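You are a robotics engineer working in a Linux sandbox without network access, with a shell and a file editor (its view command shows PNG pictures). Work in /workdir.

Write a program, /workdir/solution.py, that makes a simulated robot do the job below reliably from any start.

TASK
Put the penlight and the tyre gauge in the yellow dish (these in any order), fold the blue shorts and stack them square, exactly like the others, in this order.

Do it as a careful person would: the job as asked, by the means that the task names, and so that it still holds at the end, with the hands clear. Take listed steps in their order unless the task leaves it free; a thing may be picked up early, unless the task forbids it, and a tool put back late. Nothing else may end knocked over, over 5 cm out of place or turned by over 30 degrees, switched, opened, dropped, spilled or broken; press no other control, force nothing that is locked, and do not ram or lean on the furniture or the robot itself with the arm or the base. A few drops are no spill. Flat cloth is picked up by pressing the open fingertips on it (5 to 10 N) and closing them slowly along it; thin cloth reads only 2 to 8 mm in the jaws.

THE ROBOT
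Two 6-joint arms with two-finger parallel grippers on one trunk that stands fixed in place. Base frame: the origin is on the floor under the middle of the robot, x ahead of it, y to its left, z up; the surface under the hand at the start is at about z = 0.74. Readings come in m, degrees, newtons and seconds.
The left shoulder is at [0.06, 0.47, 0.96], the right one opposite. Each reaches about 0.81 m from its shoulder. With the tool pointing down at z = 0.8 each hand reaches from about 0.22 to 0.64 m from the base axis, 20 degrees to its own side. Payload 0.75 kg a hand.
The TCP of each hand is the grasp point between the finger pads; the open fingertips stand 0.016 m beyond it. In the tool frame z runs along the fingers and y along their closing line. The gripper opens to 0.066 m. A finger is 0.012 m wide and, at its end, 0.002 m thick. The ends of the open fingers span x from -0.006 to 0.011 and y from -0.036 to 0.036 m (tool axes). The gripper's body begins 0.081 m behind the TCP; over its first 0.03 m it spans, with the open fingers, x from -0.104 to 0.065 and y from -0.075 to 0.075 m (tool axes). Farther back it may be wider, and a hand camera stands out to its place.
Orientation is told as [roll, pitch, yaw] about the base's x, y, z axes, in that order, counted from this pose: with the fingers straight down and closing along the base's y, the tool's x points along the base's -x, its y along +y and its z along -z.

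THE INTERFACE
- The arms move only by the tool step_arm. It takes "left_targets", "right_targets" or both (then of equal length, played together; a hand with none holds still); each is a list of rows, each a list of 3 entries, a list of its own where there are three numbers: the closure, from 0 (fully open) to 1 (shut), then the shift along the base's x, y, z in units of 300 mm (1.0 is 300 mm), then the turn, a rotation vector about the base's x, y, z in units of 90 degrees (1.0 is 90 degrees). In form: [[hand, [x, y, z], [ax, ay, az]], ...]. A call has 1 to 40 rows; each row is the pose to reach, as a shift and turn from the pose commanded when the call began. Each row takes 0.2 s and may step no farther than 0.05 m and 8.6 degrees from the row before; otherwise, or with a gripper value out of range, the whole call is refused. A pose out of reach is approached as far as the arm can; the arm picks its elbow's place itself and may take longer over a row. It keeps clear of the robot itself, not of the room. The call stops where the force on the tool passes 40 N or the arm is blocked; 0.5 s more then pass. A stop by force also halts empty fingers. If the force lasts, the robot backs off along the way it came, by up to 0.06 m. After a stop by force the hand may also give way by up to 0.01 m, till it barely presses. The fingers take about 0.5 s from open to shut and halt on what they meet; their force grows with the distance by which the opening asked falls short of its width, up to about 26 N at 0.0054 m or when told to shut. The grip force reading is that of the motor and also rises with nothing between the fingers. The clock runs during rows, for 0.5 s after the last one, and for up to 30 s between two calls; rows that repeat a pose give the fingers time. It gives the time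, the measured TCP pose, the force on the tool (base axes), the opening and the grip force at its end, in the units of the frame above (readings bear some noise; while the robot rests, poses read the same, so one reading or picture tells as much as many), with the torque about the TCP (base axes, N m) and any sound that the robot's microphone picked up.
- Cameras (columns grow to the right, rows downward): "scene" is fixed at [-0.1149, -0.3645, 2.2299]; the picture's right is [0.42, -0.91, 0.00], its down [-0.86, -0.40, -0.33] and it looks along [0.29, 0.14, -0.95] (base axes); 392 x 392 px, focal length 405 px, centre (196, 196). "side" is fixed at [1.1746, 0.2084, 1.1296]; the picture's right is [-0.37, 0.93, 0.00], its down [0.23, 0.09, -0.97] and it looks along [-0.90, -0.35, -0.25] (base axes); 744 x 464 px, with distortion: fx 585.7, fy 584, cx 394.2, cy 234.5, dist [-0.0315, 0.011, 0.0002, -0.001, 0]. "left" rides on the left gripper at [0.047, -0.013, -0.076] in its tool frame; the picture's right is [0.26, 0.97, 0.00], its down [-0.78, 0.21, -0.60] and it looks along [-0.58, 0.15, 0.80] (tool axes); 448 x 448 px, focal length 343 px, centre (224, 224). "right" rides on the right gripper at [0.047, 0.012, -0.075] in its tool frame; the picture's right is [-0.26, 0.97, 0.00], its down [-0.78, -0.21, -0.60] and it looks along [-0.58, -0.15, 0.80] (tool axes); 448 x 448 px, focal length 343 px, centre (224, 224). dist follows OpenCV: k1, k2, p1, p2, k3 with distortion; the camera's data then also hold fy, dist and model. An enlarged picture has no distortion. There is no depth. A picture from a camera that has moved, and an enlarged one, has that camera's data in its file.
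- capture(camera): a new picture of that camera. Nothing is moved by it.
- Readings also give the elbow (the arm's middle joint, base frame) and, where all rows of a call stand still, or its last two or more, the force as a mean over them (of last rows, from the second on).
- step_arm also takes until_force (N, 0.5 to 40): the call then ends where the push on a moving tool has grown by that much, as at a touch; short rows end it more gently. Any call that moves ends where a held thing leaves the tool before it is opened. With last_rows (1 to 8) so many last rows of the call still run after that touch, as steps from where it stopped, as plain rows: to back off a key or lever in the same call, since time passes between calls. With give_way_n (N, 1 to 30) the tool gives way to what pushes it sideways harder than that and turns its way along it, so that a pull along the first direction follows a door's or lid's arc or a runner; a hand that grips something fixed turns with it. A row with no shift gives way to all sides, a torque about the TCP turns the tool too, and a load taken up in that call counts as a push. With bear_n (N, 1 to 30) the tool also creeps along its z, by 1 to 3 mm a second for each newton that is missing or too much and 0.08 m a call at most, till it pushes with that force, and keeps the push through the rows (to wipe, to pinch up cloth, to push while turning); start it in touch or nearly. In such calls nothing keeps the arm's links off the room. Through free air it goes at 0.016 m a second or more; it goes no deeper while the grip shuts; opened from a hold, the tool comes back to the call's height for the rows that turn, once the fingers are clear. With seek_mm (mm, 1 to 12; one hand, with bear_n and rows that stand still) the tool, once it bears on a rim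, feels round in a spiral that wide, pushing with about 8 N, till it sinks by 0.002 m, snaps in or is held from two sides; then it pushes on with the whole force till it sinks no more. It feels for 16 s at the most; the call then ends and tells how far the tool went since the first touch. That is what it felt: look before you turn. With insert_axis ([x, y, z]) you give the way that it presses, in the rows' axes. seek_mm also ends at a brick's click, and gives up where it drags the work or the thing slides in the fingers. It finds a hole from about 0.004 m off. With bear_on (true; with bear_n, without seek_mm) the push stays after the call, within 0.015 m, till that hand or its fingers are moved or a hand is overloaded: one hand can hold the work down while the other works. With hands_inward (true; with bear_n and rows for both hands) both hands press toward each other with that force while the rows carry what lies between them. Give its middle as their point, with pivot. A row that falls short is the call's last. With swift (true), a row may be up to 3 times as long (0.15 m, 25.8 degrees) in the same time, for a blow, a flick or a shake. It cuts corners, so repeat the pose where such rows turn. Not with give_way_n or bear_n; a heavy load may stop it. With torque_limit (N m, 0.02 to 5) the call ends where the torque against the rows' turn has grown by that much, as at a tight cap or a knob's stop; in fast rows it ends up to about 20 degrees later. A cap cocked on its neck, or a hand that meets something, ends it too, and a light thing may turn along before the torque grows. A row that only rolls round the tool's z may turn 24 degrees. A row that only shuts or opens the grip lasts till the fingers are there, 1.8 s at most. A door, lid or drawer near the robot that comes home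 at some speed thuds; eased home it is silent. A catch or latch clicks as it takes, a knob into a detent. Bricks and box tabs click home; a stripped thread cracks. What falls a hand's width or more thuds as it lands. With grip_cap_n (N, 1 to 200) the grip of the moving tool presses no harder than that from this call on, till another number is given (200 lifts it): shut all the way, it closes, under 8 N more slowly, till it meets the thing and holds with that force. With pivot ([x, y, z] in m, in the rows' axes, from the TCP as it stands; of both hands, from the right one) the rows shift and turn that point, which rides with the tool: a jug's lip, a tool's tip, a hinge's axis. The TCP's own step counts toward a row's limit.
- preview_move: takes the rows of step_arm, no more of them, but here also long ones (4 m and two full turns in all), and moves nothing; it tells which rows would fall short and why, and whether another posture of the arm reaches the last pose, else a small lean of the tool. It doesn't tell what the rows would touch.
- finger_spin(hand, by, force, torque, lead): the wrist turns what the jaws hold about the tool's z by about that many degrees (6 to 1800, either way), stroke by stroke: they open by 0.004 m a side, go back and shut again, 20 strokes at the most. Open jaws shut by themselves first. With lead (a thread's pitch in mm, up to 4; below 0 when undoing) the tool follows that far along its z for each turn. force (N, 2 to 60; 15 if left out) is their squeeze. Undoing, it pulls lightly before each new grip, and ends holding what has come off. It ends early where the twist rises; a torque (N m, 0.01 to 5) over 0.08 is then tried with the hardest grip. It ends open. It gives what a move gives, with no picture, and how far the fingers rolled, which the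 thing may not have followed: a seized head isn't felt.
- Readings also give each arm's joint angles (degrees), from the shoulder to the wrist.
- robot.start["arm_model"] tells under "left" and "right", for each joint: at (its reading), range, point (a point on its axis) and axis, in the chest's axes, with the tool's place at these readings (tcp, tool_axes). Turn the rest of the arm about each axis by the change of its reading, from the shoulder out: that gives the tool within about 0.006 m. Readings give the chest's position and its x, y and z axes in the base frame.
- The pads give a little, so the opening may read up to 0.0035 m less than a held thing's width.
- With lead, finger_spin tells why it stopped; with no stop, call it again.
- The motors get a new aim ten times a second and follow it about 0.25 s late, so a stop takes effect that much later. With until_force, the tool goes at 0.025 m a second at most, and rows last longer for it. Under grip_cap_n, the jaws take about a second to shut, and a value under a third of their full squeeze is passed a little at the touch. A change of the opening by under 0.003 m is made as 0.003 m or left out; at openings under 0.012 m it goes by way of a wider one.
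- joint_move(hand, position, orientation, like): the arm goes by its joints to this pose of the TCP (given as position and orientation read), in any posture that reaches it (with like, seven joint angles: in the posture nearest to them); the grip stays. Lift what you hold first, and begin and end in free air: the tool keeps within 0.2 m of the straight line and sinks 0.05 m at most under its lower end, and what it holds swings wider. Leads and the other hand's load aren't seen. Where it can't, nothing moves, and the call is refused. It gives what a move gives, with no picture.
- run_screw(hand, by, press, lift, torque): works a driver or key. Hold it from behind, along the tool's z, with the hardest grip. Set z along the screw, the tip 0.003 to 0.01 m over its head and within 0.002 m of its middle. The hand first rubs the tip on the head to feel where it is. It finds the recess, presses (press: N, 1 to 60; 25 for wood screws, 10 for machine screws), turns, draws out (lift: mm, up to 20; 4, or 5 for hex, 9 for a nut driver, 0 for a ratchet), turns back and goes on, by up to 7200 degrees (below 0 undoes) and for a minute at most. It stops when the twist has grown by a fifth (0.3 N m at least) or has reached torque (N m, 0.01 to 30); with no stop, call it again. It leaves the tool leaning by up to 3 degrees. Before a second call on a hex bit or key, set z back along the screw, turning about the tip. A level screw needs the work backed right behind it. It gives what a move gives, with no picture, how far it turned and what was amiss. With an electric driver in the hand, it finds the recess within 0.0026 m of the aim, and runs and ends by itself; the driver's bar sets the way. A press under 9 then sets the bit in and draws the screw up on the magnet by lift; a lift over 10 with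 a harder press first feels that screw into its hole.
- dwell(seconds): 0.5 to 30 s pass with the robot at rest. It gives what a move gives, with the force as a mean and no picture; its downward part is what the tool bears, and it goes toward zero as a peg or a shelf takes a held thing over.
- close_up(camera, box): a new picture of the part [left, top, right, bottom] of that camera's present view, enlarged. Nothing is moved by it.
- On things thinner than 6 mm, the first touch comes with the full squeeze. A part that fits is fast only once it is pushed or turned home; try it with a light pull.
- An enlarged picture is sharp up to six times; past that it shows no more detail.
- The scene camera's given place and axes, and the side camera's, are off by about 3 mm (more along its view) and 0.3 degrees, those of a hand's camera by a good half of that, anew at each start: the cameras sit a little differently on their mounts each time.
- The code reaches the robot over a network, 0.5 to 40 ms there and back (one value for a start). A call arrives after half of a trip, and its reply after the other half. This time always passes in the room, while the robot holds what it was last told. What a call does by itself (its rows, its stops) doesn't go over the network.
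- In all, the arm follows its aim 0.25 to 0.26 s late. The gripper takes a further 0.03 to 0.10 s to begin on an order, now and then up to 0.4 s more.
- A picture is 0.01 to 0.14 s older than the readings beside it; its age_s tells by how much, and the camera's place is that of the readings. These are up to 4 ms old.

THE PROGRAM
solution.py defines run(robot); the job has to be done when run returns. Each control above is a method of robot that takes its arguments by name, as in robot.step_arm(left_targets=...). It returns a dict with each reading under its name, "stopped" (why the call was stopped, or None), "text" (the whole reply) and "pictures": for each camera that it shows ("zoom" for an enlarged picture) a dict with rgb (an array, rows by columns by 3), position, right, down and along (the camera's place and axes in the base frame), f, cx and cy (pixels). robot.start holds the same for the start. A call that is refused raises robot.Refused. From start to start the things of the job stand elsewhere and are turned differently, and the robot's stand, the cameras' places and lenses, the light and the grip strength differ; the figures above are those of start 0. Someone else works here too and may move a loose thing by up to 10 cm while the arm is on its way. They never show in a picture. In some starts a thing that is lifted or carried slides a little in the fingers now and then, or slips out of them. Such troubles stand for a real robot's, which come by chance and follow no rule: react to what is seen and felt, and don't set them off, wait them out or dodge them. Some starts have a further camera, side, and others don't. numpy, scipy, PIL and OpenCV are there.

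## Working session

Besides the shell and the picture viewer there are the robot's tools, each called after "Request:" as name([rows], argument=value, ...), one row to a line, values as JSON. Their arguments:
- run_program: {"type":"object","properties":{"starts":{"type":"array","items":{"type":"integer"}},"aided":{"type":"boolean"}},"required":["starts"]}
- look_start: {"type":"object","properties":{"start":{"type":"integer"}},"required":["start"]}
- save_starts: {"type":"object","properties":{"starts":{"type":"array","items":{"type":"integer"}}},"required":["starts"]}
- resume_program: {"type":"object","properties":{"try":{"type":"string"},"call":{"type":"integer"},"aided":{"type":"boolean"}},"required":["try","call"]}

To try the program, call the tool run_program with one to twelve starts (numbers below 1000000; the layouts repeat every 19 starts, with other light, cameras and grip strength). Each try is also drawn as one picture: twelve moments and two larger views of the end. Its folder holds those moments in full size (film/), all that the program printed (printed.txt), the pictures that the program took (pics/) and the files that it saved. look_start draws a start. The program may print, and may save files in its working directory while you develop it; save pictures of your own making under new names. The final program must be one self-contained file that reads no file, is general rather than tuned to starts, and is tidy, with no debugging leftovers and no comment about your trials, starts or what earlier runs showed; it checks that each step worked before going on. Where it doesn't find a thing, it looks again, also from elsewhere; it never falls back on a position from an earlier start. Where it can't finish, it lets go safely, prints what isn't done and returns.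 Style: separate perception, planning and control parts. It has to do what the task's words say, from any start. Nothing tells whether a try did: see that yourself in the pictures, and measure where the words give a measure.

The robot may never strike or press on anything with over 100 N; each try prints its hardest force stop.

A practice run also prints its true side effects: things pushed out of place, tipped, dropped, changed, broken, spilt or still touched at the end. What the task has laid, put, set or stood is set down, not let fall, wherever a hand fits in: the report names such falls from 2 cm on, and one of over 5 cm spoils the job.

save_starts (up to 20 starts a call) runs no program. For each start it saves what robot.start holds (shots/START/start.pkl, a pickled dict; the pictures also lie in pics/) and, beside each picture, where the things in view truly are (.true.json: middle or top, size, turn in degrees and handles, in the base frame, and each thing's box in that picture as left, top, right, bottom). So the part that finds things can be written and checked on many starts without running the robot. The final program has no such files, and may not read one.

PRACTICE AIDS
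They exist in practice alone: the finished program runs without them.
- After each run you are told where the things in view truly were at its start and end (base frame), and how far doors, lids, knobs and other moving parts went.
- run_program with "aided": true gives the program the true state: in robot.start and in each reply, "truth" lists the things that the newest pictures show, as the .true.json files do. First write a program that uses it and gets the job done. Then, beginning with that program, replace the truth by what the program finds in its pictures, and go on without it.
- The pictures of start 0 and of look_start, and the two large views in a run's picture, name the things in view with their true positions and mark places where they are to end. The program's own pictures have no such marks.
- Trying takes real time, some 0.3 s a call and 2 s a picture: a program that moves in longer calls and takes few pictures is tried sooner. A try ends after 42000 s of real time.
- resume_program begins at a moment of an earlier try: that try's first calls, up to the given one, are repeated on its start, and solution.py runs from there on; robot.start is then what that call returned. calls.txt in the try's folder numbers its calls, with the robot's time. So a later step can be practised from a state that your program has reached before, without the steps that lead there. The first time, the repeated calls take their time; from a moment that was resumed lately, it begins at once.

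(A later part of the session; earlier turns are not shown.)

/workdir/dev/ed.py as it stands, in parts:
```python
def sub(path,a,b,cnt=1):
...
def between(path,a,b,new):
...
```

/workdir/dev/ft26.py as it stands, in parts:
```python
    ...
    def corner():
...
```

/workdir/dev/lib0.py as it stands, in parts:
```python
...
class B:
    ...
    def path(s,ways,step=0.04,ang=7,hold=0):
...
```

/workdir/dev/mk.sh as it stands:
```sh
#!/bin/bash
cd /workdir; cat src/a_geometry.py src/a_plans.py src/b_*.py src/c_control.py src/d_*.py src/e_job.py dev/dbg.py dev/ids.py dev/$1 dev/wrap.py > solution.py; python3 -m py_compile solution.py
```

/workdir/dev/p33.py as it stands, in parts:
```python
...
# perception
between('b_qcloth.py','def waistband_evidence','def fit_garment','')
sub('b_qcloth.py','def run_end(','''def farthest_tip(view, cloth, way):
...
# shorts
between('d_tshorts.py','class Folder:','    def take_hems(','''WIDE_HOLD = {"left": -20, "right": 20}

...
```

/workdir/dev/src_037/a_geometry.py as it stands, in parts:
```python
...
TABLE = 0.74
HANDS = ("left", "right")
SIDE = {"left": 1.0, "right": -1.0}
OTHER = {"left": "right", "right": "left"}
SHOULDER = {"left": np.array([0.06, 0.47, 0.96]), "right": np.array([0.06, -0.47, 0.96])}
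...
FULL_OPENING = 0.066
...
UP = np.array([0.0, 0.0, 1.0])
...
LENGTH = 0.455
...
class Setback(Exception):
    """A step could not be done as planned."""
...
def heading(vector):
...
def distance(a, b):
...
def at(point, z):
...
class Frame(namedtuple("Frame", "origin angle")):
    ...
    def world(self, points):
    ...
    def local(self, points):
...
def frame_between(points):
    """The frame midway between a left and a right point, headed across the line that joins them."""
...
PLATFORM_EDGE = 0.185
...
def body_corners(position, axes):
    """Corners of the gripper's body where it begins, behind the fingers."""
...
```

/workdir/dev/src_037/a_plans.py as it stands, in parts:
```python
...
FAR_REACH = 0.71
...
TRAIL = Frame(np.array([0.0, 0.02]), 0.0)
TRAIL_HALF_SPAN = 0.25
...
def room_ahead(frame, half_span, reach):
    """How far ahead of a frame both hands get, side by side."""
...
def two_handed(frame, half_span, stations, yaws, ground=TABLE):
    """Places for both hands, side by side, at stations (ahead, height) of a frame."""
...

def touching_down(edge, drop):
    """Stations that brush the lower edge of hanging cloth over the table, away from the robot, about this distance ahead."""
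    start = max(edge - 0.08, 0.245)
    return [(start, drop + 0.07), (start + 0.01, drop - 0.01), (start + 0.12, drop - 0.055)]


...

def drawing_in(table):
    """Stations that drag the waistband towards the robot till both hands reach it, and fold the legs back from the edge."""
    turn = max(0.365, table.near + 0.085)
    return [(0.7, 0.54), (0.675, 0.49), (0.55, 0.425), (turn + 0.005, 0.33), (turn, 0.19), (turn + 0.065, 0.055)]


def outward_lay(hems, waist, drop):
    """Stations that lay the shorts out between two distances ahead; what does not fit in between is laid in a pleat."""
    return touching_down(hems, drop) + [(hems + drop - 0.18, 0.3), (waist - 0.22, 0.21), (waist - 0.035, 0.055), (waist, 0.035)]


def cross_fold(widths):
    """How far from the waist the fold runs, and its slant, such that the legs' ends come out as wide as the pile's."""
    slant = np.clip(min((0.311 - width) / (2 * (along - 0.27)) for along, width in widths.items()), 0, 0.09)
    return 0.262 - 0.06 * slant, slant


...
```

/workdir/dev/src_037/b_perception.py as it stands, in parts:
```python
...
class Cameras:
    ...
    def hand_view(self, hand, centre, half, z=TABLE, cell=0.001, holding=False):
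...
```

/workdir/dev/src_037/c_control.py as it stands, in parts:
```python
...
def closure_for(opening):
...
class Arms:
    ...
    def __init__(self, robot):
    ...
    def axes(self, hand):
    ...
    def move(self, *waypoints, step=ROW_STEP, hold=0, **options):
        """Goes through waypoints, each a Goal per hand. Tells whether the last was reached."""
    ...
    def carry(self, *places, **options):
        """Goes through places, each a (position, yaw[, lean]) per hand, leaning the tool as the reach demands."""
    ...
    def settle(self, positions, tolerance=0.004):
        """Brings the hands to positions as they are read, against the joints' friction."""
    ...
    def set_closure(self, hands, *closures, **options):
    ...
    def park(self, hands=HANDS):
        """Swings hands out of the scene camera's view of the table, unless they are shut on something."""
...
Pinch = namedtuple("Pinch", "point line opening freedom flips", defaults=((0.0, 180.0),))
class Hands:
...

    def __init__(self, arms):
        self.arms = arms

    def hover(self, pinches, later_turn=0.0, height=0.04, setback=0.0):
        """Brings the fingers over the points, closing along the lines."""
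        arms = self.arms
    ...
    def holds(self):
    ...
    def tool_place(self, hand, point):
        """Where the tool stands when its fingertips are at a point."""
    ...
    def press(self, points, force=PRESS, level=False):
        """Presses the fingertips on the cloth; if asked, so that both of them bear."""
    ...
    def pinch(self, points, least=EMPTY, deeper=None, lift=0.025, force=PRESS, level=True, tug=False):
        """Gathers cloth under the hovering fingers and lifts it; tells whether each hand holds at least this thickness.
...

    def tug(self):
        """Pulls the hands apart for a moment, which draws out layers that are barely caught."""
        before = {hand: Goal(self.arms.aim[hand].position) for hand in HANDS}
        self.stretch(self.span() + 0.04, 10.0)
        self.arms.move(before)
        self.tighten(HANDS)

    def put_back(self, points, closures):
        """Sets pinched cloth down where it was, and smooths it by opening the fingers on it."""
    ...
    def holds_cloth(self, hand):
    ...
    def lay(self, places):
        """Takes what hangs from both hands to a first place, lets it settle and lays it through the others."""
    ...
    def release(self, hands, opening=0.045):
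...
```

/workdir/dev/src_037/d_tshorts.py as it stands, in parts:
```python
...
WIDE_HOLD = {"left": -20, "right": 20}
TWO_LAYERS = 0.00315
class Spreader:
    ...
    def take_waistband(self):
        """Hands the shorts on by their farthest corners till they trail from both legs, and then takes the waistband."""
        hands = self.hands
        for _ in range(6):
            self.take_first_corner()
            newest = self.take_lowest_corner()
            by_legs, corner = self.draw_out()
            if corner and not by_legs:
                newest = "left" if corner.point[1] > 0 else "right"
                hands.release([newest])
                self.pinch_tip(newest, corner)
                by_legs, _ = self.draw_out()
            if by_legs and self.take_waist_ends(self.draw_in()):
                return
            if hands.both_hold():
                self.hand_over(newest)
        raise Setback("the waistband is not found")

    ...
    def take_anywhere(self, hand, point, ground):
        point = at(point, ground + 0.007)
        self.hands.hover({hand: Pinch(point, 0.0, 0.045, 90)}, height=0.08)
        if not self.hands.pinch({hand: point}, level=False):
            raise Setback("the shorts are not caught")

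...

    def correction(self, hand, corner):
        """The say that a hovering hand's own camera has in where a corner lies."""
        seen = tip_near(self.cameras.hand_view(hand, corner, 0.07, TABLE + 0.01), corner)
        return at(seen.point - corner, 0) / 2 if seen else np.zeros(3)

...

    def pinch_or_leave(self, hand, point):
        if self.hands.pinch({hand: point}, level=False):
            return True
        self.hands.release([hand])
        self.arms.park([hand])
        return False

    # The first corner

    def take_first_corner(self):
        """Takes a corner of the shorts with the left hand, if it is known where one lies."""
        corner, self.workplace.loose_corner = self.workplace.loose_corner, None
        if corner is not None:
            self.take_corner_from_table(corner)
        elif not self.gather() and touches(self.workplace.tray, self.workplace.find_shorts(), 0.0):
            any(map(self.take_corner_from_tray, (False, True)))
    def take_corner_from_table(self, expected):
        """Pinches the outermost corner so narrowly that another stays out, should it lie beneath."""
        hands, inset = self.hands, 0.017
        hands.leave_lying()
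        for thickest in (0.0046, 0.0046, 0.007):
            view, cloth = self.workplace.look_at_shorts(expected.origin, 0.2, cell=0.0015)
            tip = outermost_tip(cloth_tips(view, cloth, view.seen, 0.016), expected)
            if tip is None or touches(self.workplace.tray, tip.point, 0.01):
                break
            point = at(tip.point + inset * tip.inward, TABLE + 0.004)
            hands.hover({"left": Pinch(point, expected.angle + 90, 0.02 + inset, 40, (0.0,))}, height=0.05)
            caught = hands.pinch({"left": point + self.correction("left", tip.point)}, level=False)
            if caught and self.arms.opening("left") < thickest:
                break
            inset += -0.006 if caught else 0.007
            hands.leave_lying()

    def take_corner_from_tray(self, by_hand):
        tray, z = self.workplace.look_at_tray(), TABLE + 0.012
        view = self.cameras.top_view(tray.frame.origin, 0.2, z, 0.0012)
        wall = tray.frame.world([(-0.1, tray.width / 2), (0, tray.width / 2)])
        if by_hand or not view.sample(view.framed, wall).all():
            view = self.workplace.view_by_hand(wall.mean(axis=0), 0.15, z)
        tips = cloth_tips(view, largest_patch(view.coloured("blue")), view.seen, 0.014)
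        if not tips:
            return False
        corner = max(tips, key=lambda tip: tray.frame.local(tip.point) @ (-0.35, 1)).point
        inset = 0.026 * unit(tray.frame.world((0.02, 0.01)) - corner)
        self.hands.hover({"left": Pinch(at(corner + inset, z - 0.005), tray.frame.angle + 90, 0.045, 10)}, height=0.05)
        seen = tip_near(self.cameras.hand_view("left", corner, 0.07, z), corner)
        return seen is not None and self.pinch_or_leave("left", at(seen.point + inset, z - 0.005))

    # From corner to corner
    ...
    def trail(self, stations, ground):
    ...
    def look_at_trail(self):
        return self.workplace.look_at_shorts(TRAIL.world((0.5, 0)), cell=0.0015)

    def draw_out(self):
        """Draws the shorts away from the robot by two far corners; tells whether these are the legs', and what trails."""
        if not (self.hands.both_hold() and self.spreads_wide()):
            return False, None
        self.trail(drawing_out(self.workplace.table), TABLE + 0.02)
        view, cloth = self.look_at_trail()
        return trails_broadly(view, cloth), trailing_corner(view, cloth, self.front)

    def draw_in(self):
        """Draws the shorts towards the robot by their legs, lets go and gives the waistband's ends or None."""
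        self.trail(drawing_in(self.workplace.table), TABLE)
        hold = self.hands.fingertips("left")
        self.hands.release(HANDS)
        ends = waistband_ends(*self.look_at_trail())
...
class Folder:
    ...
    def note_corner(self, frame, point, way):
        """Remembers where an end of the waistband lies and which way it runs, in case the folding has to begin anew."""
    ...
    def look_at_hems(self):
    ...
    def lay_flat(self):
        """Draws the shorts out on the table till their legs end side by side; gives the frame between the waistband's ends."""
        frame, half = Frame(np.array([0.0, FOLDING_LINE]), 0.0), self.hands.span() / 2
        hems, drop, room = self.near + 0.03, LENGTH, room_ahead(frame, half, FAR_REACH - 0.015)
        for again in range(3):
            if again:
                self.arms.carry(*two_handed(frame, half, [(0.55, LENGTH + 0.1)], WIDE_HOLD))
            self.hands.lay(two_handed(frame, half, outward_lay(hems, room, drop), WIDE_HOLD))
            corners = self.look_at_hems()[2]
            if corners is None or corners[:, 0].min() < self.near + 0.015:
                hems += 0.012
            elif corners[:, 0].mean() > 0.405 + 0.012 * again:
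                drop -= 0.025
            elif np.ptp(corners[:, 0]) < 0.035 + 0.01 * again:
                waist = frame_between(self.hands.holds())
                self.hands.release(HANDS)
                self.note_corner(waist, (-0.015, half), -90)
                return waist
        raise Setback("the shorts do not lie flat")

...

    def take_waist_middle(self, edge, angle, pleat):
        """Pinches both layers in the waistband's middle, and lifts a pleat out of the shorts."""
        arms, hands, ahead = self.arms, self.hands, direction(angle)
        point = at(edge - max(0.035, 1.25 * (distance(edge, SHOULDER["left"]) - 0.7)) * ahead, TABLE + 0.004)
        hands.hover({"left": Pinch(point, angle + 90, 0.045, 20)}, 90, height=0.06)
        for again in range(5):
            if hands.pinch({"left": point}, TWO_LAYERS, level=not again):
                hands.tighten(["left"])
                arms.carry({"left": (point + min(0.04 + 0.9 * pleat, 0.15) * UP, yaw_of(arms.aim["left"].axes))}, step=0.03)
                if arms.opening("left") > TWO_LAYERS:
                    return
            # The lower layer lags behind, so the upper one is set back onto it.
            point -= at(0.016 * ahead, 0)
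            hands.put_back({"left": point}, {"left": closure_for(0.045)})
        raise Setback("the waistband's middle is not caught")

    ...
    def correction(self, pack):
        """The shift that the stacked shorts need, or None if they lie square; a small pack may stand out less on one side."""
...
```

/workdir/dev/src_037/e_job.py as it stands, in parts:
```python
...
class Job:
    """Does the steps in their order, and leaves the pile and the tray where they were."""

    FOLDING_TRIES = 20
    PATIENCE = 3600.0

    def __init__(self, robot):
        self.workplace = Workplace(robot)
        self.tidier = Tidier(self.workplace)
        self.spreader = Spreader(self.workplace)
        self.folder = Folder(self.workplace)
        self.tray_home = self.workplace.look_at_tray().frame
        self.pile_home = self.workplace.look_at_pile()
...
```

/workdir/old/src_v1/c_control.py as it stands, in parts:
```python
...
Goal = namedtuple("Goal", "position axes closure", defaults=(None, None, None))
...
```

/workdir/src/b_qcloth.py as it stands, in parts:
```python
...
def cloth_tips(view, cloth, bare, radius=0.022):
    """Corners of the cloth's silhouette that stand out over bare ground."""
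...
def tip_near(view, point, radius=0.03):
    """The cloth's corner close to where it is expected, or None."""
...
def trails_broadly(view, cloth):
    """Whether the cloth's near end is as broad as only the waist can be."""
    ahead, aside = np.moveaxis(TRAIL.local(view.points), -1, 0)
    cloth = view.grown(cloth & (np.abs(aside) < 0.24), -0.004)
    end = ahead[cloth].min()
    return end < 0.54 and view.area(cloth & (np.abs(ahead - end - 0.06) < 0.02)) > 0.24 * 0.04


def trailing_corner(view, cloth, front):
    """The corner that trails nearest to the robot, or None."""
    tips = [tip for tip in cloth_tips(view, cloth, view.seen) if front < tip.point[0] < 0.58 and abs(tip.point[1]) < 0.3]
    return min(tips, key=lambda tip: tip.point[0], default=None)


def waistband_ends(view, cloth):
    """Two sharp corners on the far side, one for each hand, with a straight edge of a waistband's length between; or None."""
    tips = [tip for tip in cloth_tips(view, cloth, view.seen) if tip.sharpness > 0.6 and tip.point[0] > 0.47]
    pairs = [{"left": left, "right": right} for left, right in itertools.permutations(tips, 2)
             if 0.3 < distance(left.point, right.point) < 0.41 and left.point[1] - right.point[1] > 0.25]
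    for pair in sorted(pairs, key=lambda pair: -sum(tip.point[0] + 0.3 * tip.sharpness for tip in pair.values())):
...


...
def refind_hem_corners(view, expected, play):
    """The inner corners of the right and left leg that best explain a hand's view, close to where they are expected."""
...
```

View /workdir/view/a.png

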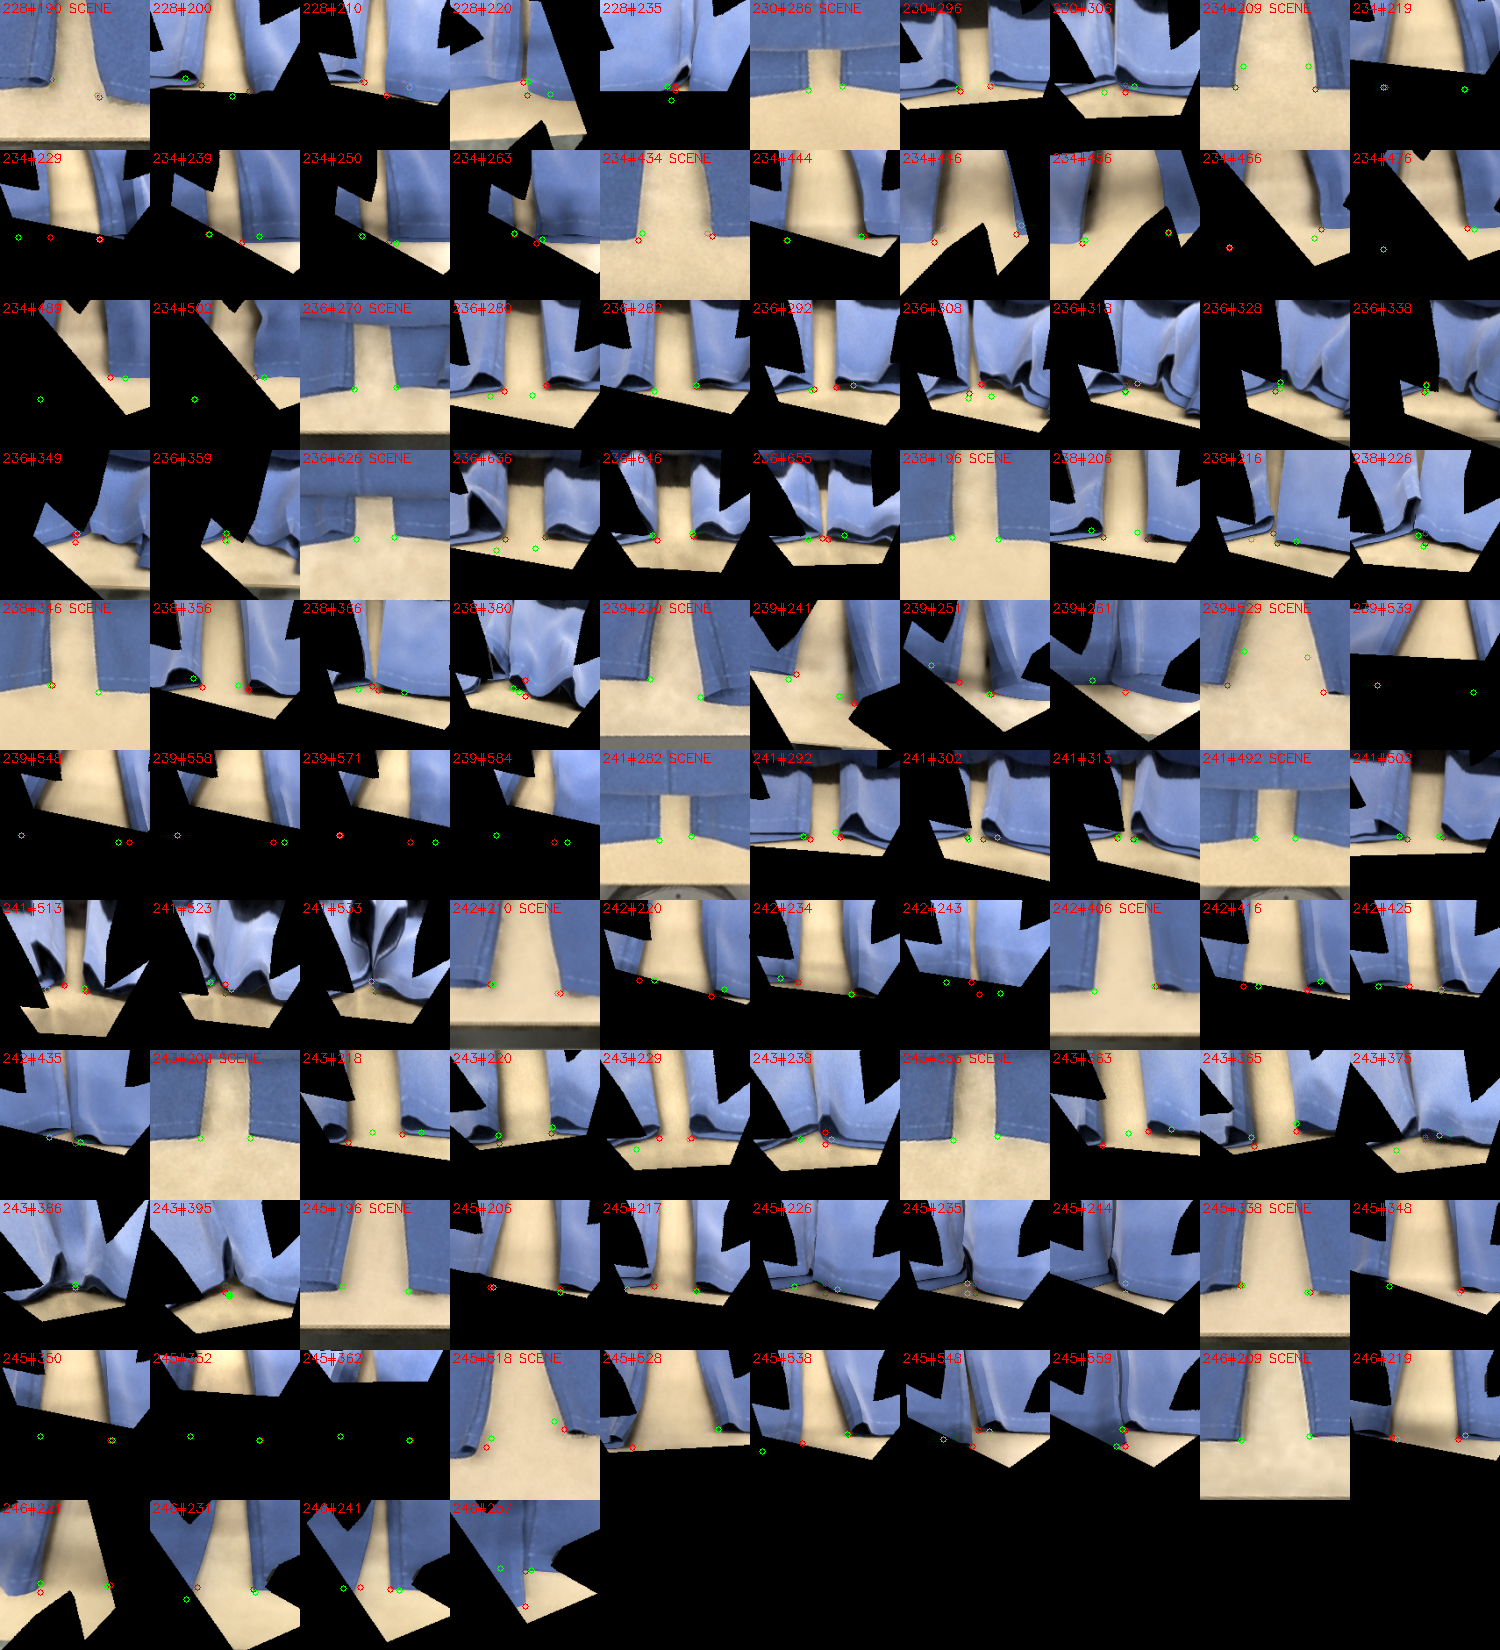

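```bash
cd /workdir; python3 - <<'E'
import sys; sys.path.insert(0,'dev')
from ed import *
# A
sub('c_control.py','''    def __init__(self, arms):
        self.arms = arms

    def hover''','''    def __init__(self, arms):
        self.arms = arms
        self.missed = set()

    def hover''')
sub('c_control.py','''    def tug(self):''','''    def snatch(self, hand, point):
        """Pinches any thickness of cloth; only a hand that has missed before levels its fingertips for it."""
        caught = self.pinch({hand: point}, level=hand in self.missed)
        if not caught:
            self.missed.add(hand)
        return caught

    def tug(self):''')
sub('d_tshorts.py','if not self.hands.pinch({hand: point}, level=False):\n            raise','if not self.hands.snatch(hand, point):\n            raise')
between('d_tshorts.py','    def correction(self, hand, corner):','    # The first corner','''    def correction(self, hand, corner, say=0.5):
        """The say that a hovering hand's own camera has in where a corner lies."""
        seen = tip_near(self.cameras.hand_view(hand, corner, 0.07, TABLE + 0.01), corner)
        return say * at(seen.point - corner, 0) if seen else np.zeros(3)

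    def pinch_tip(self, hand, tip):
        """Pinches a corner, after each miss a little deeper, or else takes the hand away."""
        for inset, say in ((0.017, 0.5), (0.021, 1.0), (0.03, 0.7)):
            point = at(tip.point + inset * tip.inward, TABLE + 0.004)
            try:
                self.hands.hover({hand: Pinch(point, heading(tip.inward) + 35 * SIDE[hand], 0.045, 40)}, height=0.05)
            except Setback:
                break
            if self.hands.snatch(hand, point + self.correction(hand, tip.point, say)):
                return
            self.hands.release([hand])
        self.arms.park([hand])

''')
sub('d_tshorts.py','caught = hands.pinch({"left": point + self.correction("left", tip.point)}, level=False)','caught = hands.snatch("left", point + self.correction("left", tip.point))')
sub('d_tshorts.py','''        return seen is not None and self.pinch_or_leave("left", at(seen.point + inset, z - 0.005))
''','''        if seen and not self.hands.snatch("left", at(seen.point + inset, z - 0.005)):
            self.hands.release(["left"])
        return self.hands.holds_cloth("left")
''')
# D
sub('d_tshorts.py','''            if corner and not by_legs:
                newest = "left" if corner.point[1] > 0 else "right"
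''','''            if corner:
                aside = TRAIL.local(corner.point)[1]
                newest = newest if aside * SIDE[newest] > 0.1 else OTHER[newest]
''')
sub('d_tshorts.py','TRAIL.world((0.5, 0)), cell=0.0015)','TRAIL.world((0.5, 0.02)), 0.38, cell=0.0015)')
sub('d_tshorts.py','''        self.trail(drawing_out(self.workplace.table), TABLE + 0.02)
        view, cloth = self.look_at_trail()
        return trails_broadly(view, cloth), trailing_corner(view, cloth, self.front)
''','''        self.trail(drawing_out(self.workplace.table), TABLE + 0.02)
        view, cloth = self.look_at_trail()
        if trails_broadly(view, cloth):
            return True, None
        if view.points[cloth][:, 0].min() < self.front + 0.01:
            self.trail([(TRAIL_END, 0.22), (TRAIL_END, 0.04)], TABLE + 0.02)
            view, cloth = self.look_at_trail()
        return False, trailing_corner(view, cloth, self.front)
''')
sub('d_tshorts.py',"tells whether these are the legs', and what trails.","tells whether these are the legs', or else what trails.")
sub('b_qcloth.py','return end < 0.54 and','return end < 0.445 and')
between('b_qcloth.py','def trailing_corner','def waistband_ends','''def trailing_corner(view, cloth, front):
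    """The corner that trails farthest behind the hands, or None."""
    def lead(tip):
        ahead, aside = TRAIL.local(tip.point)
        return ahead - 0.35 * abs(aside)

    tips = [tip for tip in cloth_tips(view, cloth, view.seen) if tip.point[0] > front and -0.27 < tip.point[1] < 0.39]
    return min((tip for tip in tips if lead(tip) < 0.43), key=lead, default=None)


''')
# C
between('a_plans.py','def touching_down','def drawing_in','''def touching_down(start):
    """Stations that brush the lower edge of the hanging shorts over the table, away from the robot, from this distance ahead."""
    start = max(start, 0.245)
    return [(start, LENGTH + 0.07), (start + 0.01, LENGTH - 0.01), (start + 0.12, LENGTH - 0.055)]


TRAIL_END = room_ahead(TRAIL, TRAIL_HALF_SPAN, FAR_REACH)


def drawing_out(table):
    """Stations that draw the shorts away from the robot, so that whatever hangs lowest trails."""
    return touching_down(table.front - 0.025) + [(0.59, 0.3), (TRAIL_END, 0.04)]


''')
between('a_plans.py','def outward_lay','def cross_fold','''def outward_lay(edge, waist):
    """Stations that lay the shorts out between two distances ahead; what does not fit in between is laid in a pleat."""
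    return touching_down(edge) + [(max(edge + 0.255, 0.55), 0.3), (waist - 0.22, 0.21), (waist - 0.035, 0.055), (waist, 0.035)]


''')
between('d_tshorts.py','        hems, drop, room = self.near','    def take_waist_middle','''        edge, room = self.near + 0.01, room_ahead(frame, half, FAR_REACH - 0.015)
        for again in range(3):
            if again:
                self.arms.carry(*two_handed(frame, half, [(0.55, LENGTH + 0.1)], WIDE_HOLD))
            self.hands.lay(two_handed(frame, half, outward_lay(edge, room), WIDE_HOLD))
            corners = self.look_at_hems()[2]
            if corners is None or corners[:, 0].mean() > 0.42 + 0.01 * again:
                edge -= 0.015
            elif corners[:, 0].min() < self.near + 0.008:
                edge += 0.015
            elif np.ptp(corners[:, 0]) < 0.035 + 0.01 * again:
                waist = frame_between(self.hands.holds())
                self.hands.release(HANDS)
                self.note_corner(waist, (-0.015, half), -90)
                return waist
        raise Setback("the shorts do not lie flat")

    def hover_at_hems(self, corners):
        """Brings the right hand over the legs' inner corners, closing along their hems as far as its reach allows."""
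        middle = corners.mean(axis=0)
        skew = np.clip(np.degrees(np.arctan2(corners[0, 0] - corners[1, 0], 0.06)), -15, 15)
        line = max(90 + skew, np.interp(distance(middle, SHOULDER["right"]), (0.6, 0.68), (60, 105)))
        self.hands.hover({"right": Pinch(at(middle + (0.012, 0), TABLE + 0.004), line, FULL_OPENING, 10)}, 90, 0.07)

    def refind_hems(self, corners, play):
        """Holds the right hand far enough behind the legs' inner corners to see them, and gives them as seen."""
        middle = corners.mean(axis=0)
        place = self.hands.tool_place("right", at(middle + (0.018, 0), TABLE + 0.058))
        room = body_corners(place, self.arms.aim["right"].axes)[:, 0].min() - PLATFORM_EDGE
        self.arms.move({"right": Goal(place - (min(room, 0.035), 0, 0), closure=0.0)})
        return refind_hem_corners(self.cameras.hand_view("right", middle, 0.12, TABLE + 0.005), corners, play)

    def take_hems(self, corners):
        """Pinches the inner corners of both legs together, first closing the gap between them."""
        misses, side, former_gap, levelled_for = 0, 1, np.inf, None
        for attempt in range(11):
            if levelled_for is None:
                self.hover_at_hems(corners)
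            corners = self.refind_hems(corners, 0.035 if attempt else 0.06)
            gap, point = corners[1, 1] - corners[0, 1], hem_pinch(corners, self.arms.axes("right"), self.near)
            if gap > (0.022 if attempt < 5 or attempt % 2 else 0.045):
                if gap > former_gap - 0.005:
                    side, levelled_for = -side, None
                leg = side if gap > 0.05 else 0
                corners, former_gap, levelled_for = self.close_gap(corners, point, leg, leg != levelled_for), gap, leg
            elif self.hands.pinch({"right": point}, TWO_LAYERS, lift=0.04, level=levelled_for != 0):
                return
            else:
                self.hands.put_back({"right": point}, {"right": closure_for(0.05)})
                misses, former_gap, levelled_for = misses + 1, np.inf, None
                if misses == 4:
                    break
        raise Setback("the legs' ends are not caught")

    def close_gap(self, corners, point, leg, level):
        """Draws the left leg's end (1), the right one's (-1) or both (0) to the middle; tells where they should be now."""
        arms, hands = self.arms, self.hands
        gap = corners[1, 1] - corners[0, 1]
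        point = point + (0, leg * (gap - 0.042) / 2, 0)
        opening = max(FULL_OPENING + 0.008 - gap, 0.025)
        hands.press({"right": point}, level=level)
        arms.set_closure(["right"], closure_for(opening))
        arms.settle({"right": hands.tool_place("right", point) + 0.04 * UP}, 0.02)
        return corners + np.outer((min(1 - leg, 1), max(-1 - leg, -1)), (0, (FULL_OPENING - opening) / 2))

''')
sub('a_plans.py','def cross_fold','''def hem_pinch(corners, axes, near):
    """Where the fingers go between the inner corners of the right and left leg, so that each is well inside its hem."""
    closing = axes[:, 1] * np.sign(axes[1, 1])
    hems = corners[:, 0] + np.array([1, -1]) * closing[0] * FULL_OPENING / 2
    return at((max(hems.mean() + 0.018, hems.max() + 0.014, near + 0.02), corners[:, 1].mean()), TABLE + 0.004)


def cross_fold''')
sub('e_job.py','PATIENCE = 3600.0','PATIENCE = 2600.0')
E
grep -n -i "stop" runs/037_start242/log.txt | cut -c1-330 | head -20; grep -c -i "stop" runs/037_start*/log.txt; cat dev/ft26.py; cat dev/dbg.py
```

```text
43:    >> stopped in row 1 (left hand): the force on the tool passed its limit at 73 N (the readings are from after the stop); the commanded
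runs/037_start228/log.txt:0
runs/037_start230/log.txt:1
runs/037_start232/log.txt:0
runs/037_start234/log.txt:0
runs/037_start236/log.txt:1
runs/037_start238/log.txt:1
runs/037_start239/log.txt:4
runs/037_start241/log.txt:0
runs/037_start242/log.txt:1
runs/037_start243/log.txt:0
runs/037_start245/log.txt:0
runs/037_start246/log.txt:1
exec(open('/workdir/dev/fake.py').read())
import pickle; PILES=pickle.load(open('/workdir/dev/piles.pkl','rb'))
TR={2:(.665,.421,-2),4:(.6,.48,8),8:(.64,.48,0),13:(.645,.47,-6)}
for i in (map(int,sys.argv[1:]) if sys.argv[1:] else range(19)):
    f=Fake(i); r=Spy(f); log('=====',i); T=truth(i); w=Workplace(r); dish=Box(Frame(np.array(T['yellow dish inside']['top'][:2]),90.),.15,.104)
    t=T.get('grey laundry tray'); t=(*t['centre'][:2],t['yaw']) if t else TR[i]; tray=Box(Frame(np.array(t[:2]),t[2]),.3,.23); g=tray_aside(w.table,tray)
    w.tray=home=tray; w.pile=Frame(*PILES[i]); a=w.arms; Td=Tidier(w); w.look_for=lambda n:dish
    def las(*x,**k): a.park(); return None,None
    w.look_at_shorts=las
    seq=iter([tray,tray._replace(frame=g)]); w.look_at_tray=lambda:next(seq); tray=tray._replace(frame=g)
    def lp(goal=None): a.park(); w.pile=goal or w.pile; return w.pile
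    w.look_at_pile=lp; tip_near=lambda v,p,r=0:Tip(p,None,1); line=FOLDING_LINE; pa=pile_aside(w.table,w.pile,dish); E=[]; times={}
    def go(name,fn):
        log('STAGE',name); t0=f.t
        try: return fn()
        except Exception as ex:
            import traceback; E.append(name+':'+repr(ex)+str([l.name for l in traceback.extract_tb(ex.__traceback__)][2:5]))
        finally: times[name]=round(f.t-t0)
    def things():
        nb=Box(Frame(np.array([.5,.3]),0),.07,.02); rel=relay_place(w.table,home,nb); w.cameras.held_patch=lambda *x:np.random.rand(9,9)>.5*(i%2)
        hh=w.hands.holds_thing; w.hands.holds_thing=lambda h:True
        w.hands.hover({'left':Pinch(at((.35,.3),TABLE),30,.052,45)}); Td.set_down('left',rel); a.park(); w.hands.hover({'right':Pinch(at(rel.origin,TABLE),rel.angle+90,.052,45)})
        assert picking_hand(Box(rel,.07,.02))=='right'; assert Td.carry_to_dish('penlight',dish.frame); times['relay']=rel.origin.round(2); w.hands.holds_thing=hh; a.park()
    go('things',things)
    go('room',lambda:(Td.slide_tray(g),Td.slide_pile(pa,0.03))); F=Folder(w); SP=Spreader(w)
    class V:
        def coloured(s,c): return None
    w.cameras.hand_view=lambda *x,**k:V()
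    def corner():
        p=at(tray.frame.world((-0.04,0.085)),0.747); w.hands.hover({'left':Pinch(p,t[2]+90,0.045,10)},height=0.05); assert SP.pinch_or_leave('left',p)
    go('corner',corner)
    SP.second_corner=lambda:Tip(a.position('left')[:2]+(0.115,-0.075),direction(160),1)
    spans={0.395:iter([0.36,0.335,0.335,0.335,0.335]),0.6:iter([0.47,0.61,0.61,0.61,0.61,.61,.61,.61])}
    def stretch(l,p=0):
        v=next(spans[l]) if l in spans else {0.45:0.41,0.26:0.205}.get(l)
        if v:
            ap=unit(a.position('left')-a.position('right')); d=(v-w.hands.span())/2; a.shift({h:d*SIDE[h]*ap for h in HANDS})
        return v
    w.hands.stretch=stretch
    SP.take_first_corner=lambda:None
    w.beside_pile=lambda v:True; w.on_table=lambda v:True
    ys=iter([None,0.2,0.05,0.05,0.05,0.0,None,None,None,0.0,-0.05,0.1,None,None,0.05,-0.1,0.0,0,0,0,0,0,0,0,0,0,0,0,0])
    SH=itertools.cycle([.6,.6,.6,.6,.7])
    def ft(v,c,way):
        y=next(ys); return None if y is None else Tip(np.array([max(0.36,F.near+0.1),-way[1]*y]),-np.array(way),next(SH))
    farthest_tip=ft; sd=1 if i%2 else -1
    E1={h:np.array([(0.6,0.64,0.68)[i%3]+0.02*SIDE[h]*sd,0.02*sd+0.02+0.18*SIDE[h]]) for h in HANDS}
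    TB=iter([False,True]*9); trails_broadly=lambda *x:next(TB); trailing_corner=lambda *x:Tip(np.array([F.front+0.12,0.2*sd]),unit((0.7,-0.7*sd)),.7); waistband_ends=lambda *x:E1
    def lat(): a.park(); return None,None
    SP.look_at_trail=lat
    go('spread',SP.take_waistband)
    gaps=iter([None,.06,.06,.06,.04,.01,.01,.01,.01,.01,.01,.01,.01,.01,.01])
    def ih(v,c,g):
        x=next(gaps)
        return x and np.array([(F.near+.045,line-.028-x/2),(F.near+.045,line-.028+x/2)])
    inner_hem_corners=ih
    waist=go('flat',F.lay_flat)
    edge_point=lambda v,c,fr,*x:fr.world((0.005,0))
    def retake(tag):
        e=w.loose_corner; keep=dict(a.aim),dict(f.c),dict(f.r),a.readings
        class VV: seen=None
        def las3(*x,**k): a.park(); return VV(),None
        w.look_at_shorts=las3; globals()['cloth_tips']=lambda *x:[Tip(e.origin,direction(e.angle+(-45 if tag=='flat' else 45)),.7)]; globals()['tip_near']=lambda v,p,r=0:Tip(p,None,1)
        def fn():
            SP.take_corner_from_table(e); ok=w.hands.holds_cloth('left'); y=yaw_of(a.aim['left'].axes); times[tag+'yaw']=round(wrapped(y-e.angle)); assert ok or touches(w.tray,e.origin,.01)
            if ok: SP.raise_clear('left')
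        go('retake '+tag,fn); a.aim,f.c,f.r,a.readings=keep; w.look_at_shorts=las; w.loose_corner=e
    retake('flat')
    go('halve',lambda:F.halve(waist)); retake('strip')
    x0=np.clip(F.near+0.047,0.275,0.372)-0.03
    measure_strip=lambda v,c:(Frame(np.array([x0,0.235]),-90.),0.); strip_edge=lambda v,c,s,al,side:0. if side<0 else 0.245+0.1*(al-0.16)
    def cp(aside,hold):
        a.park(); fr=Frame(aside.world((0.105,-0.02)),aside.angle); return Box(fr,.28,.305),hold[:2]+(-0.012,0)
    F.check_pack=cp; S=stacking_place(w.table,dish)
    go('across',F.fold_across); x=go('aside',lambda:F.set_aside(S)); retake('pack'); go('fetch',lambda:Td.slide_pile(S,0.02))
    if os.environ.get('OFF'): o=eval(os.environ['OFF']); m=w.pile.world(PILE_MIDDLE)+o[:2]; w.pile=Frame(Frame(m,w.pile.angle+o[2]).world(-PILE_MIDDLE),w.pile.angle+o[2])
    if x: H=go('stack',lambda:F.lay_on_pile(*x))
    a.park(); H=go('back',lambda:F.lay_again(H,np.array([-0.012,0.012]))); a.park(); H=go('back',lambda:F.lay_again(H,np.array([0.012,-0.012]))); a.park()
    def nf(): a.park(); raise Setback('x')
    w.find_shorts=nf
    go('off',SP.take_off_pile); go('room2',lambda:(w.look_at_pile(),Td.slide_pile(pa,0.03)))
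    go('chain',SP.take_waistband)
    go('down',SP.put_down); a.park()
    seq=iter([tray,home]); go('tray',lambda:Td.slide_tray(home.frame)); a.park()
    print(i,round(f.t),np.array(w.table).round(2),E,{k:v for k,v in times.items() if 'yaw' in k or k=='relay'},flush=True)

import time,pickle
np.set_printoptions(precision=3,suppress=True,linewidth=200)
LOG=open('log.txt','w',buffering=1); T0=time.time()
def log(*a): print(*a,file=LOG)
class Spy:
    "robot wrapper that keeps the truth"
    def __init__(s,r): s._r=r; s.start=r.start; s.Refused=r.Refused; s.truth={}; s.keep(r.start); s.n=0; s.last=None
    def keep(s,r):
        for t in sorted(r.get('truth') or [],key=lambda t:t.get('centre',[0,0,0])[2]): s.truth[t['name']]=t
    def __getattr__(s,n):
        def f(**k):
            r=getattr(s._r,n)(**k); s.n+=1
            if n in('capture','close_up'):
                s.keep(r); t=next((t for t in r.get('truth') or [] if t['name']=='blue shorts'),None)
                log(f'#{s.n} {n} {k.get("camera")}',*(('cloth',np.array(t['own_corners']).round(3).tolist(),'neck',t['neck'],'open',t['lies_open'],'top',t['top_z']) if t and k.get('camera') in('scene',) and t['own_corners']!=s.last else ())); s.last=t['own_corners'] if t and k.get('camera')=='scene' else s.last
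            return r
        return f
    def cloth(s):
        t=s.truth['blue shorts']; return (*np.array(t['own_corners']),np.array(t['neck']))
_play=Arms._play
def play(s,rows,options):
    import sys
    ok=_play(s,rows,options); f=sys._getframe(1); names=[]
    while f and len(names)<2:
        if f.f_code.co_name not in('<genexpr>','move','shift','carry','set_closure','play','pl','w','travel','settle'): names.append(f.f_code.co_name)
        f=f.f_back
    o=f"#{s.robot.n} [{s.readings['clock']:.1f} rt{time.time()-T0:.0f}] {'<'.join(names)}"
    for h in rows[0]: o+=f" | {h[0]} {s.position(h)} e{np.round((s.position(h)-rows[-1][h].position)*1000).astype(int)} F{np.round(s.force(h)).astype(int)} o{s.opening(h)} g{s.grip_force(h):.0f} y{yaw_of(s.axes(h)):.0f} t{np.degrees(np.arccos(min(1,-s.axes(h)[2,2]))):.0f}"
    log(o)
    if not ok:
        for h in rows[0]: log('    joints',h,s.readings.get(h+'_joint angles') or s.readings.get(h+'_joint_angles'))
    for l in s.readings['text'].split('\n'):
        if not l.startswith(('clock','left_','right_','chest','left joints','right joints','stops so far')): log('    >>',l.replace('out of reach, approached as far as the arm can','OOR')[:130])
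    return ok
Arms._play=play
def cover(p,P,r=0.04):
    v=TopView(p,P,r,P[2]); return v.coloured('blue')[np.linalg.norm(v.points-P[:2],axis=-1)<r].mean()

def _show(v):
    if isinstance(v,Box): return f'Box({_show(v.frame)} {v.length:.3f}x{v.width:.3f})'
    if isinstance(v,Frame): return f'F({np.asarray(v.origin)} {v.angle:.1f})'
    if isinstance(v,tuple): return '('+', '.join(map(_show,v))+')'
    if isinstance(v,float): return f'{v:.3f}'
    if isinstance(v,np.ndarray) and v.size>12: return 'arr'
    if isinstance(v,np.ndarray): return str(v.round(3).tolist())
    return str(v)
def spy_on(*names):
    for n in names:
        def w(*a,_f=globals()[n],_n=n,**k):
            v=_f(*a,**k); log('   =',_n,*[x for x in a if isinstance(x,str)],_show(v)); return v
        globals()[n]=w
spy_on('find_thing','refind_dish','find_tray')
```

```bash
cd /workdir; sed -n 28,52p runs/037_start242/log.txt | cut -c1-250; for s in 230 236 238 239 246; do echo == $s; grep -B3 -i "stopped in" runs/037_start$s/log.txt | grep -v joints | cut -c1-260; done; echo; grep -h -o "passed its limit at [0-9]* N" runs/0[23]*/log.txt | awk '{print $5}' | sort -n | tail -15; grep -B3 -E "passed its limit at ([6-9][0-9]|1[0-9][0-9]) N" runs/03*/log.txt | grep -v joints | cut -c1-230
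```

```text
   = find_thing penlight Box(F([0.256 0.415] 82.9) 0.067x0.028)
#22 close_up scene
   = find_thing dish Box(F([ 0.318 -0.575] -90.0) 0.150x0.100)
#23 close_up scene
   = find_thing tyre gauge Box(F([0.28  0.122] -90.0) 0.070x0.030)
#24 [20.7 rt19] hover<pick_up | l [0.254 0.399 0.831] e[0 2 7] F[1 1 1] o0.0516 g0 y83 t19
#25 capture left
   = find_thing penlight Box(F([0.259 0.418] 85.4) 0.065x0.025)
#26 [21.4 rt20] lower<pick_up | l [0.26  0.421 0.792] e[0 0 9] F[1 1 2] o0.0516 g0 y82 t19
#27 [22.1 rt20] lower<pick_up | l [0.26  0.424 0.788] e[0 1 7] F[ 1 -1  2] o0.0516 g0 y83 t19
#28 [23.3 rt21] lower<pick_up | l [0.261 0.423 0.76 ] e[0 0 7] F[1 0 2] o0.0516 g0 y83 t19
#29 [24.0 rt21] lower<pick_up | l [0.261 0.423 0.758] e[ 1  0 10] F[-4  5 23] o0.0525 g2 y83 t19
#30 [24.7 rt22] lower<pick_up | l [0.26  0.423 0.758] e[1 0 7] F[ 2  2 18] o0.0516 g0 y83 t19
#31 [25.5 rt22] shut<pick_up | l [0.254 0.424 0.758] e[-5  1  6] F[ 3 -2  8] o0.0387 g0 y82 t19
    joints left [-5.4, 13.8, 0.0, 152.0, 47.0, 26.1, 32.2]
    >> stopped in row 1 (left hand): the force on the tool passed its limit at 73 N (the readings are from after the stop); the commanded
#32 [26.4 rt23] shut<pick_up | l [0.252 0.424 0.758] e[-2  1  0] F[ 0 -1  2] o0.024 g26 y82 t19
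#33 [27.6 rt24] pick_up<put_in_dish | l [0.246 0.424 0.803] e[-8  0 -5] F[ 0  0 -3] o0.024 g26 y83 t20
#34 [30.3 rt27] set_down<put_in_dish | l [ 0.317 -0.008  0.795] e[-2  7 -5] F[-2  5  1] o0.024 g26 y90 t19
#35 [31.0 rt28] lower<set_down | l [ 0.318 -0.015  0.792] e[-3  6 -6] F[-2  4  1] o0.024 g26 y90 t19
#36 [32.1 rt29] lower<set_down | l [ 0.318 -0.016  0.765] e[-3  5 -4] F[-1  2  2] o0.024 g26 y90 t19
#37 [32.8 rt30] lower<set_down | l [ 0.318 -0.016  0.76 ] e[-4  3 -3] F[-1  0  1] o0.024 g26 y90 t19
#38 [33.7 rt30] let_go<set_down | l [ 0.319 -0.017  0.76 ] e[-4  2 -3] F[ 1 -1  1] o0.0492 g0 y90 t20
#39 [34.6 rt31] withdraw<let_go | l [0.318 0.008 0.825] e[ -4   4 -24] F[ 2 -4 -1] o0.0492 g0 y90 t19
#40 [40.1 rt46] park<look_from_above | l [0.113 0.733 0.994] e[ 3  3 -6] F[1 4 0] o0.0492 g0 y45 t1
== 230
#347 [551.8 rt3876] press<pinch | l [ 0.485 -0.071  0.763] e[-2 -5 21] F[-11  10  15] o0.0452 g0 y-25 t45
#348 [552.5 rt3887] shut<pinch | l [ 0.485 -0.073  0.762] e[-2 -7 20] F[ 1 -3  2] o0.0371 g0 y-26 t45
    >> stopped in row 1 (left hand): the force on the tool passed its limit at 40 N (the readings are from after the stop); the commanded
== 236
#211 [281.7 rt1494] _bear<press | r [0.426 0.101 0.751] e[ 5  1 17] F[ -6 -13  16] o0.0453 g2 y89 t45
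#212 [282.5 rt1501] shut<pinch | r [0.422 0.104 0.751] e[ 1  4 16] F[-3 -1  2] o0.0042 g29 y89 t45
    >> stopped in row 1 (right hand): the force on the tool passed its limit at 40 N (the readings are from after the stop); the commande
== 238
#288 [424.5 rt3247] press<pinch | r [0.418 0.096 0.766] e[ 3  0 23] F[ -8 -16  19] o0.0457 g3 y93 t45
#289 [426.2 rt3260] shut<pinch | r [0.413 0.101 0.766] e[-2  4 23] F[-2 -3  0] o0.0094 g0 y93 t46
    >> stopped in row 1 (right hand): the force on the tool passed its limit at 44 N (the readings are from after the stop); the commande
== 239
#98 [103.3 rt96] lower<lay_in | r [ 0.295 -0.563  0.764] e[ 0 -1 10] F[ 1 -1  1] o0.0255 g22 y90 t1
#99 [104.1 rt97] let_go<lay_in | r [ 0.294 -0.563  0.764] e[ 0 -1 10] F[-1  0  0] o0.0355 g0 y91 t1
    >> stopped in row 1 (right hand): the force on the tool passed its limit at 40 N (the readings are from after the stop); the commande
--
#347 [537.9 rt4167] press<pinch | r [0.338 0.106 0.77 ] e[-2  0 24] F[ -7 -19  18] o0.0475 g6 y113 t37
#348 [538.8 rt4176] shut<pinch | r [0.341 0.109 0.77 ] e[ 1  3 24] F[4 6 1] o0.033 g0 y112 t38
    >> stopped in row 1 (right hand): the force on the tool passed its limit at 40 N (the readings are from after the stop); the commande
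--
#383 [594.3 rt4722] press<pinch | r [0.414 0.114 0.769] e[ 0  2 26] F[-10 -23  19] o0.046 g3 y88 t45
#384 [595.1 rt4728] shut<pinch | r [0.417 0.116 0.769] e[ 3  4 27] F[8 6 2] o0.0385 g0 y89 t45
    >> stopped in row 1 (right hand): the force on the tool passed its limit at 44 N (the readings are from after the stop); the commande
--
#544 [880.1 rt9501] _roll_level<press | r [0.319 0.091 0.755] e[-5  0 22] F[-10 -18  20] o0.066 g0 y13 t33
#545 [881.0 rt9517] close_gap<take_hems | r [0.321 0.091 0.755] e[-3  1 22] F[0 0 6] o0.0352 g0 y14 t34
    >> stopped in row 1 (right hand): the force on the tool passed its limit at 44 N (the readings are from after the stop); the commande
== 246
#75 [80.0 rt98] lower<pick_up | l [0.298 0.359 0.79 ] e[-6  2  6] F[-3  1  1] o0.0514 g0 y56 t7
#76 [81.3 rt107] lower<pick_up | l [0.309 0.355 0.787] e[ 6 -2 32] F[0 0 0] o0.0516 g0 y56 t8
    >> stopped in row 3 (left hand): the force on the tool passed its limit at 51 N (the readings are from after the stop); the commanded

52
53
54
55
55
56
56
56
57
58
58
59
64
65
73
runs/037_start242/log.txt-#30 [24.7 rt22] lower<pick_up | l [0.26  0.423 0.758] e[1 0 7] F[ 2  2 18] o0.0516 g0 y83 t19
runs/037_start242/log.txt-#31 [25.5 rt22] shut<pick_up | l [0.254 0.424 0.758] e[-5  1  6] F[ 3 -2  8] o0.0387 g0 y82 t19
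runs/037_start242/log.txt:    >> stopped in row 1 (left hand): the force on the tool passed its limit at 73 N (the readings are from after the stop); the commanded
```

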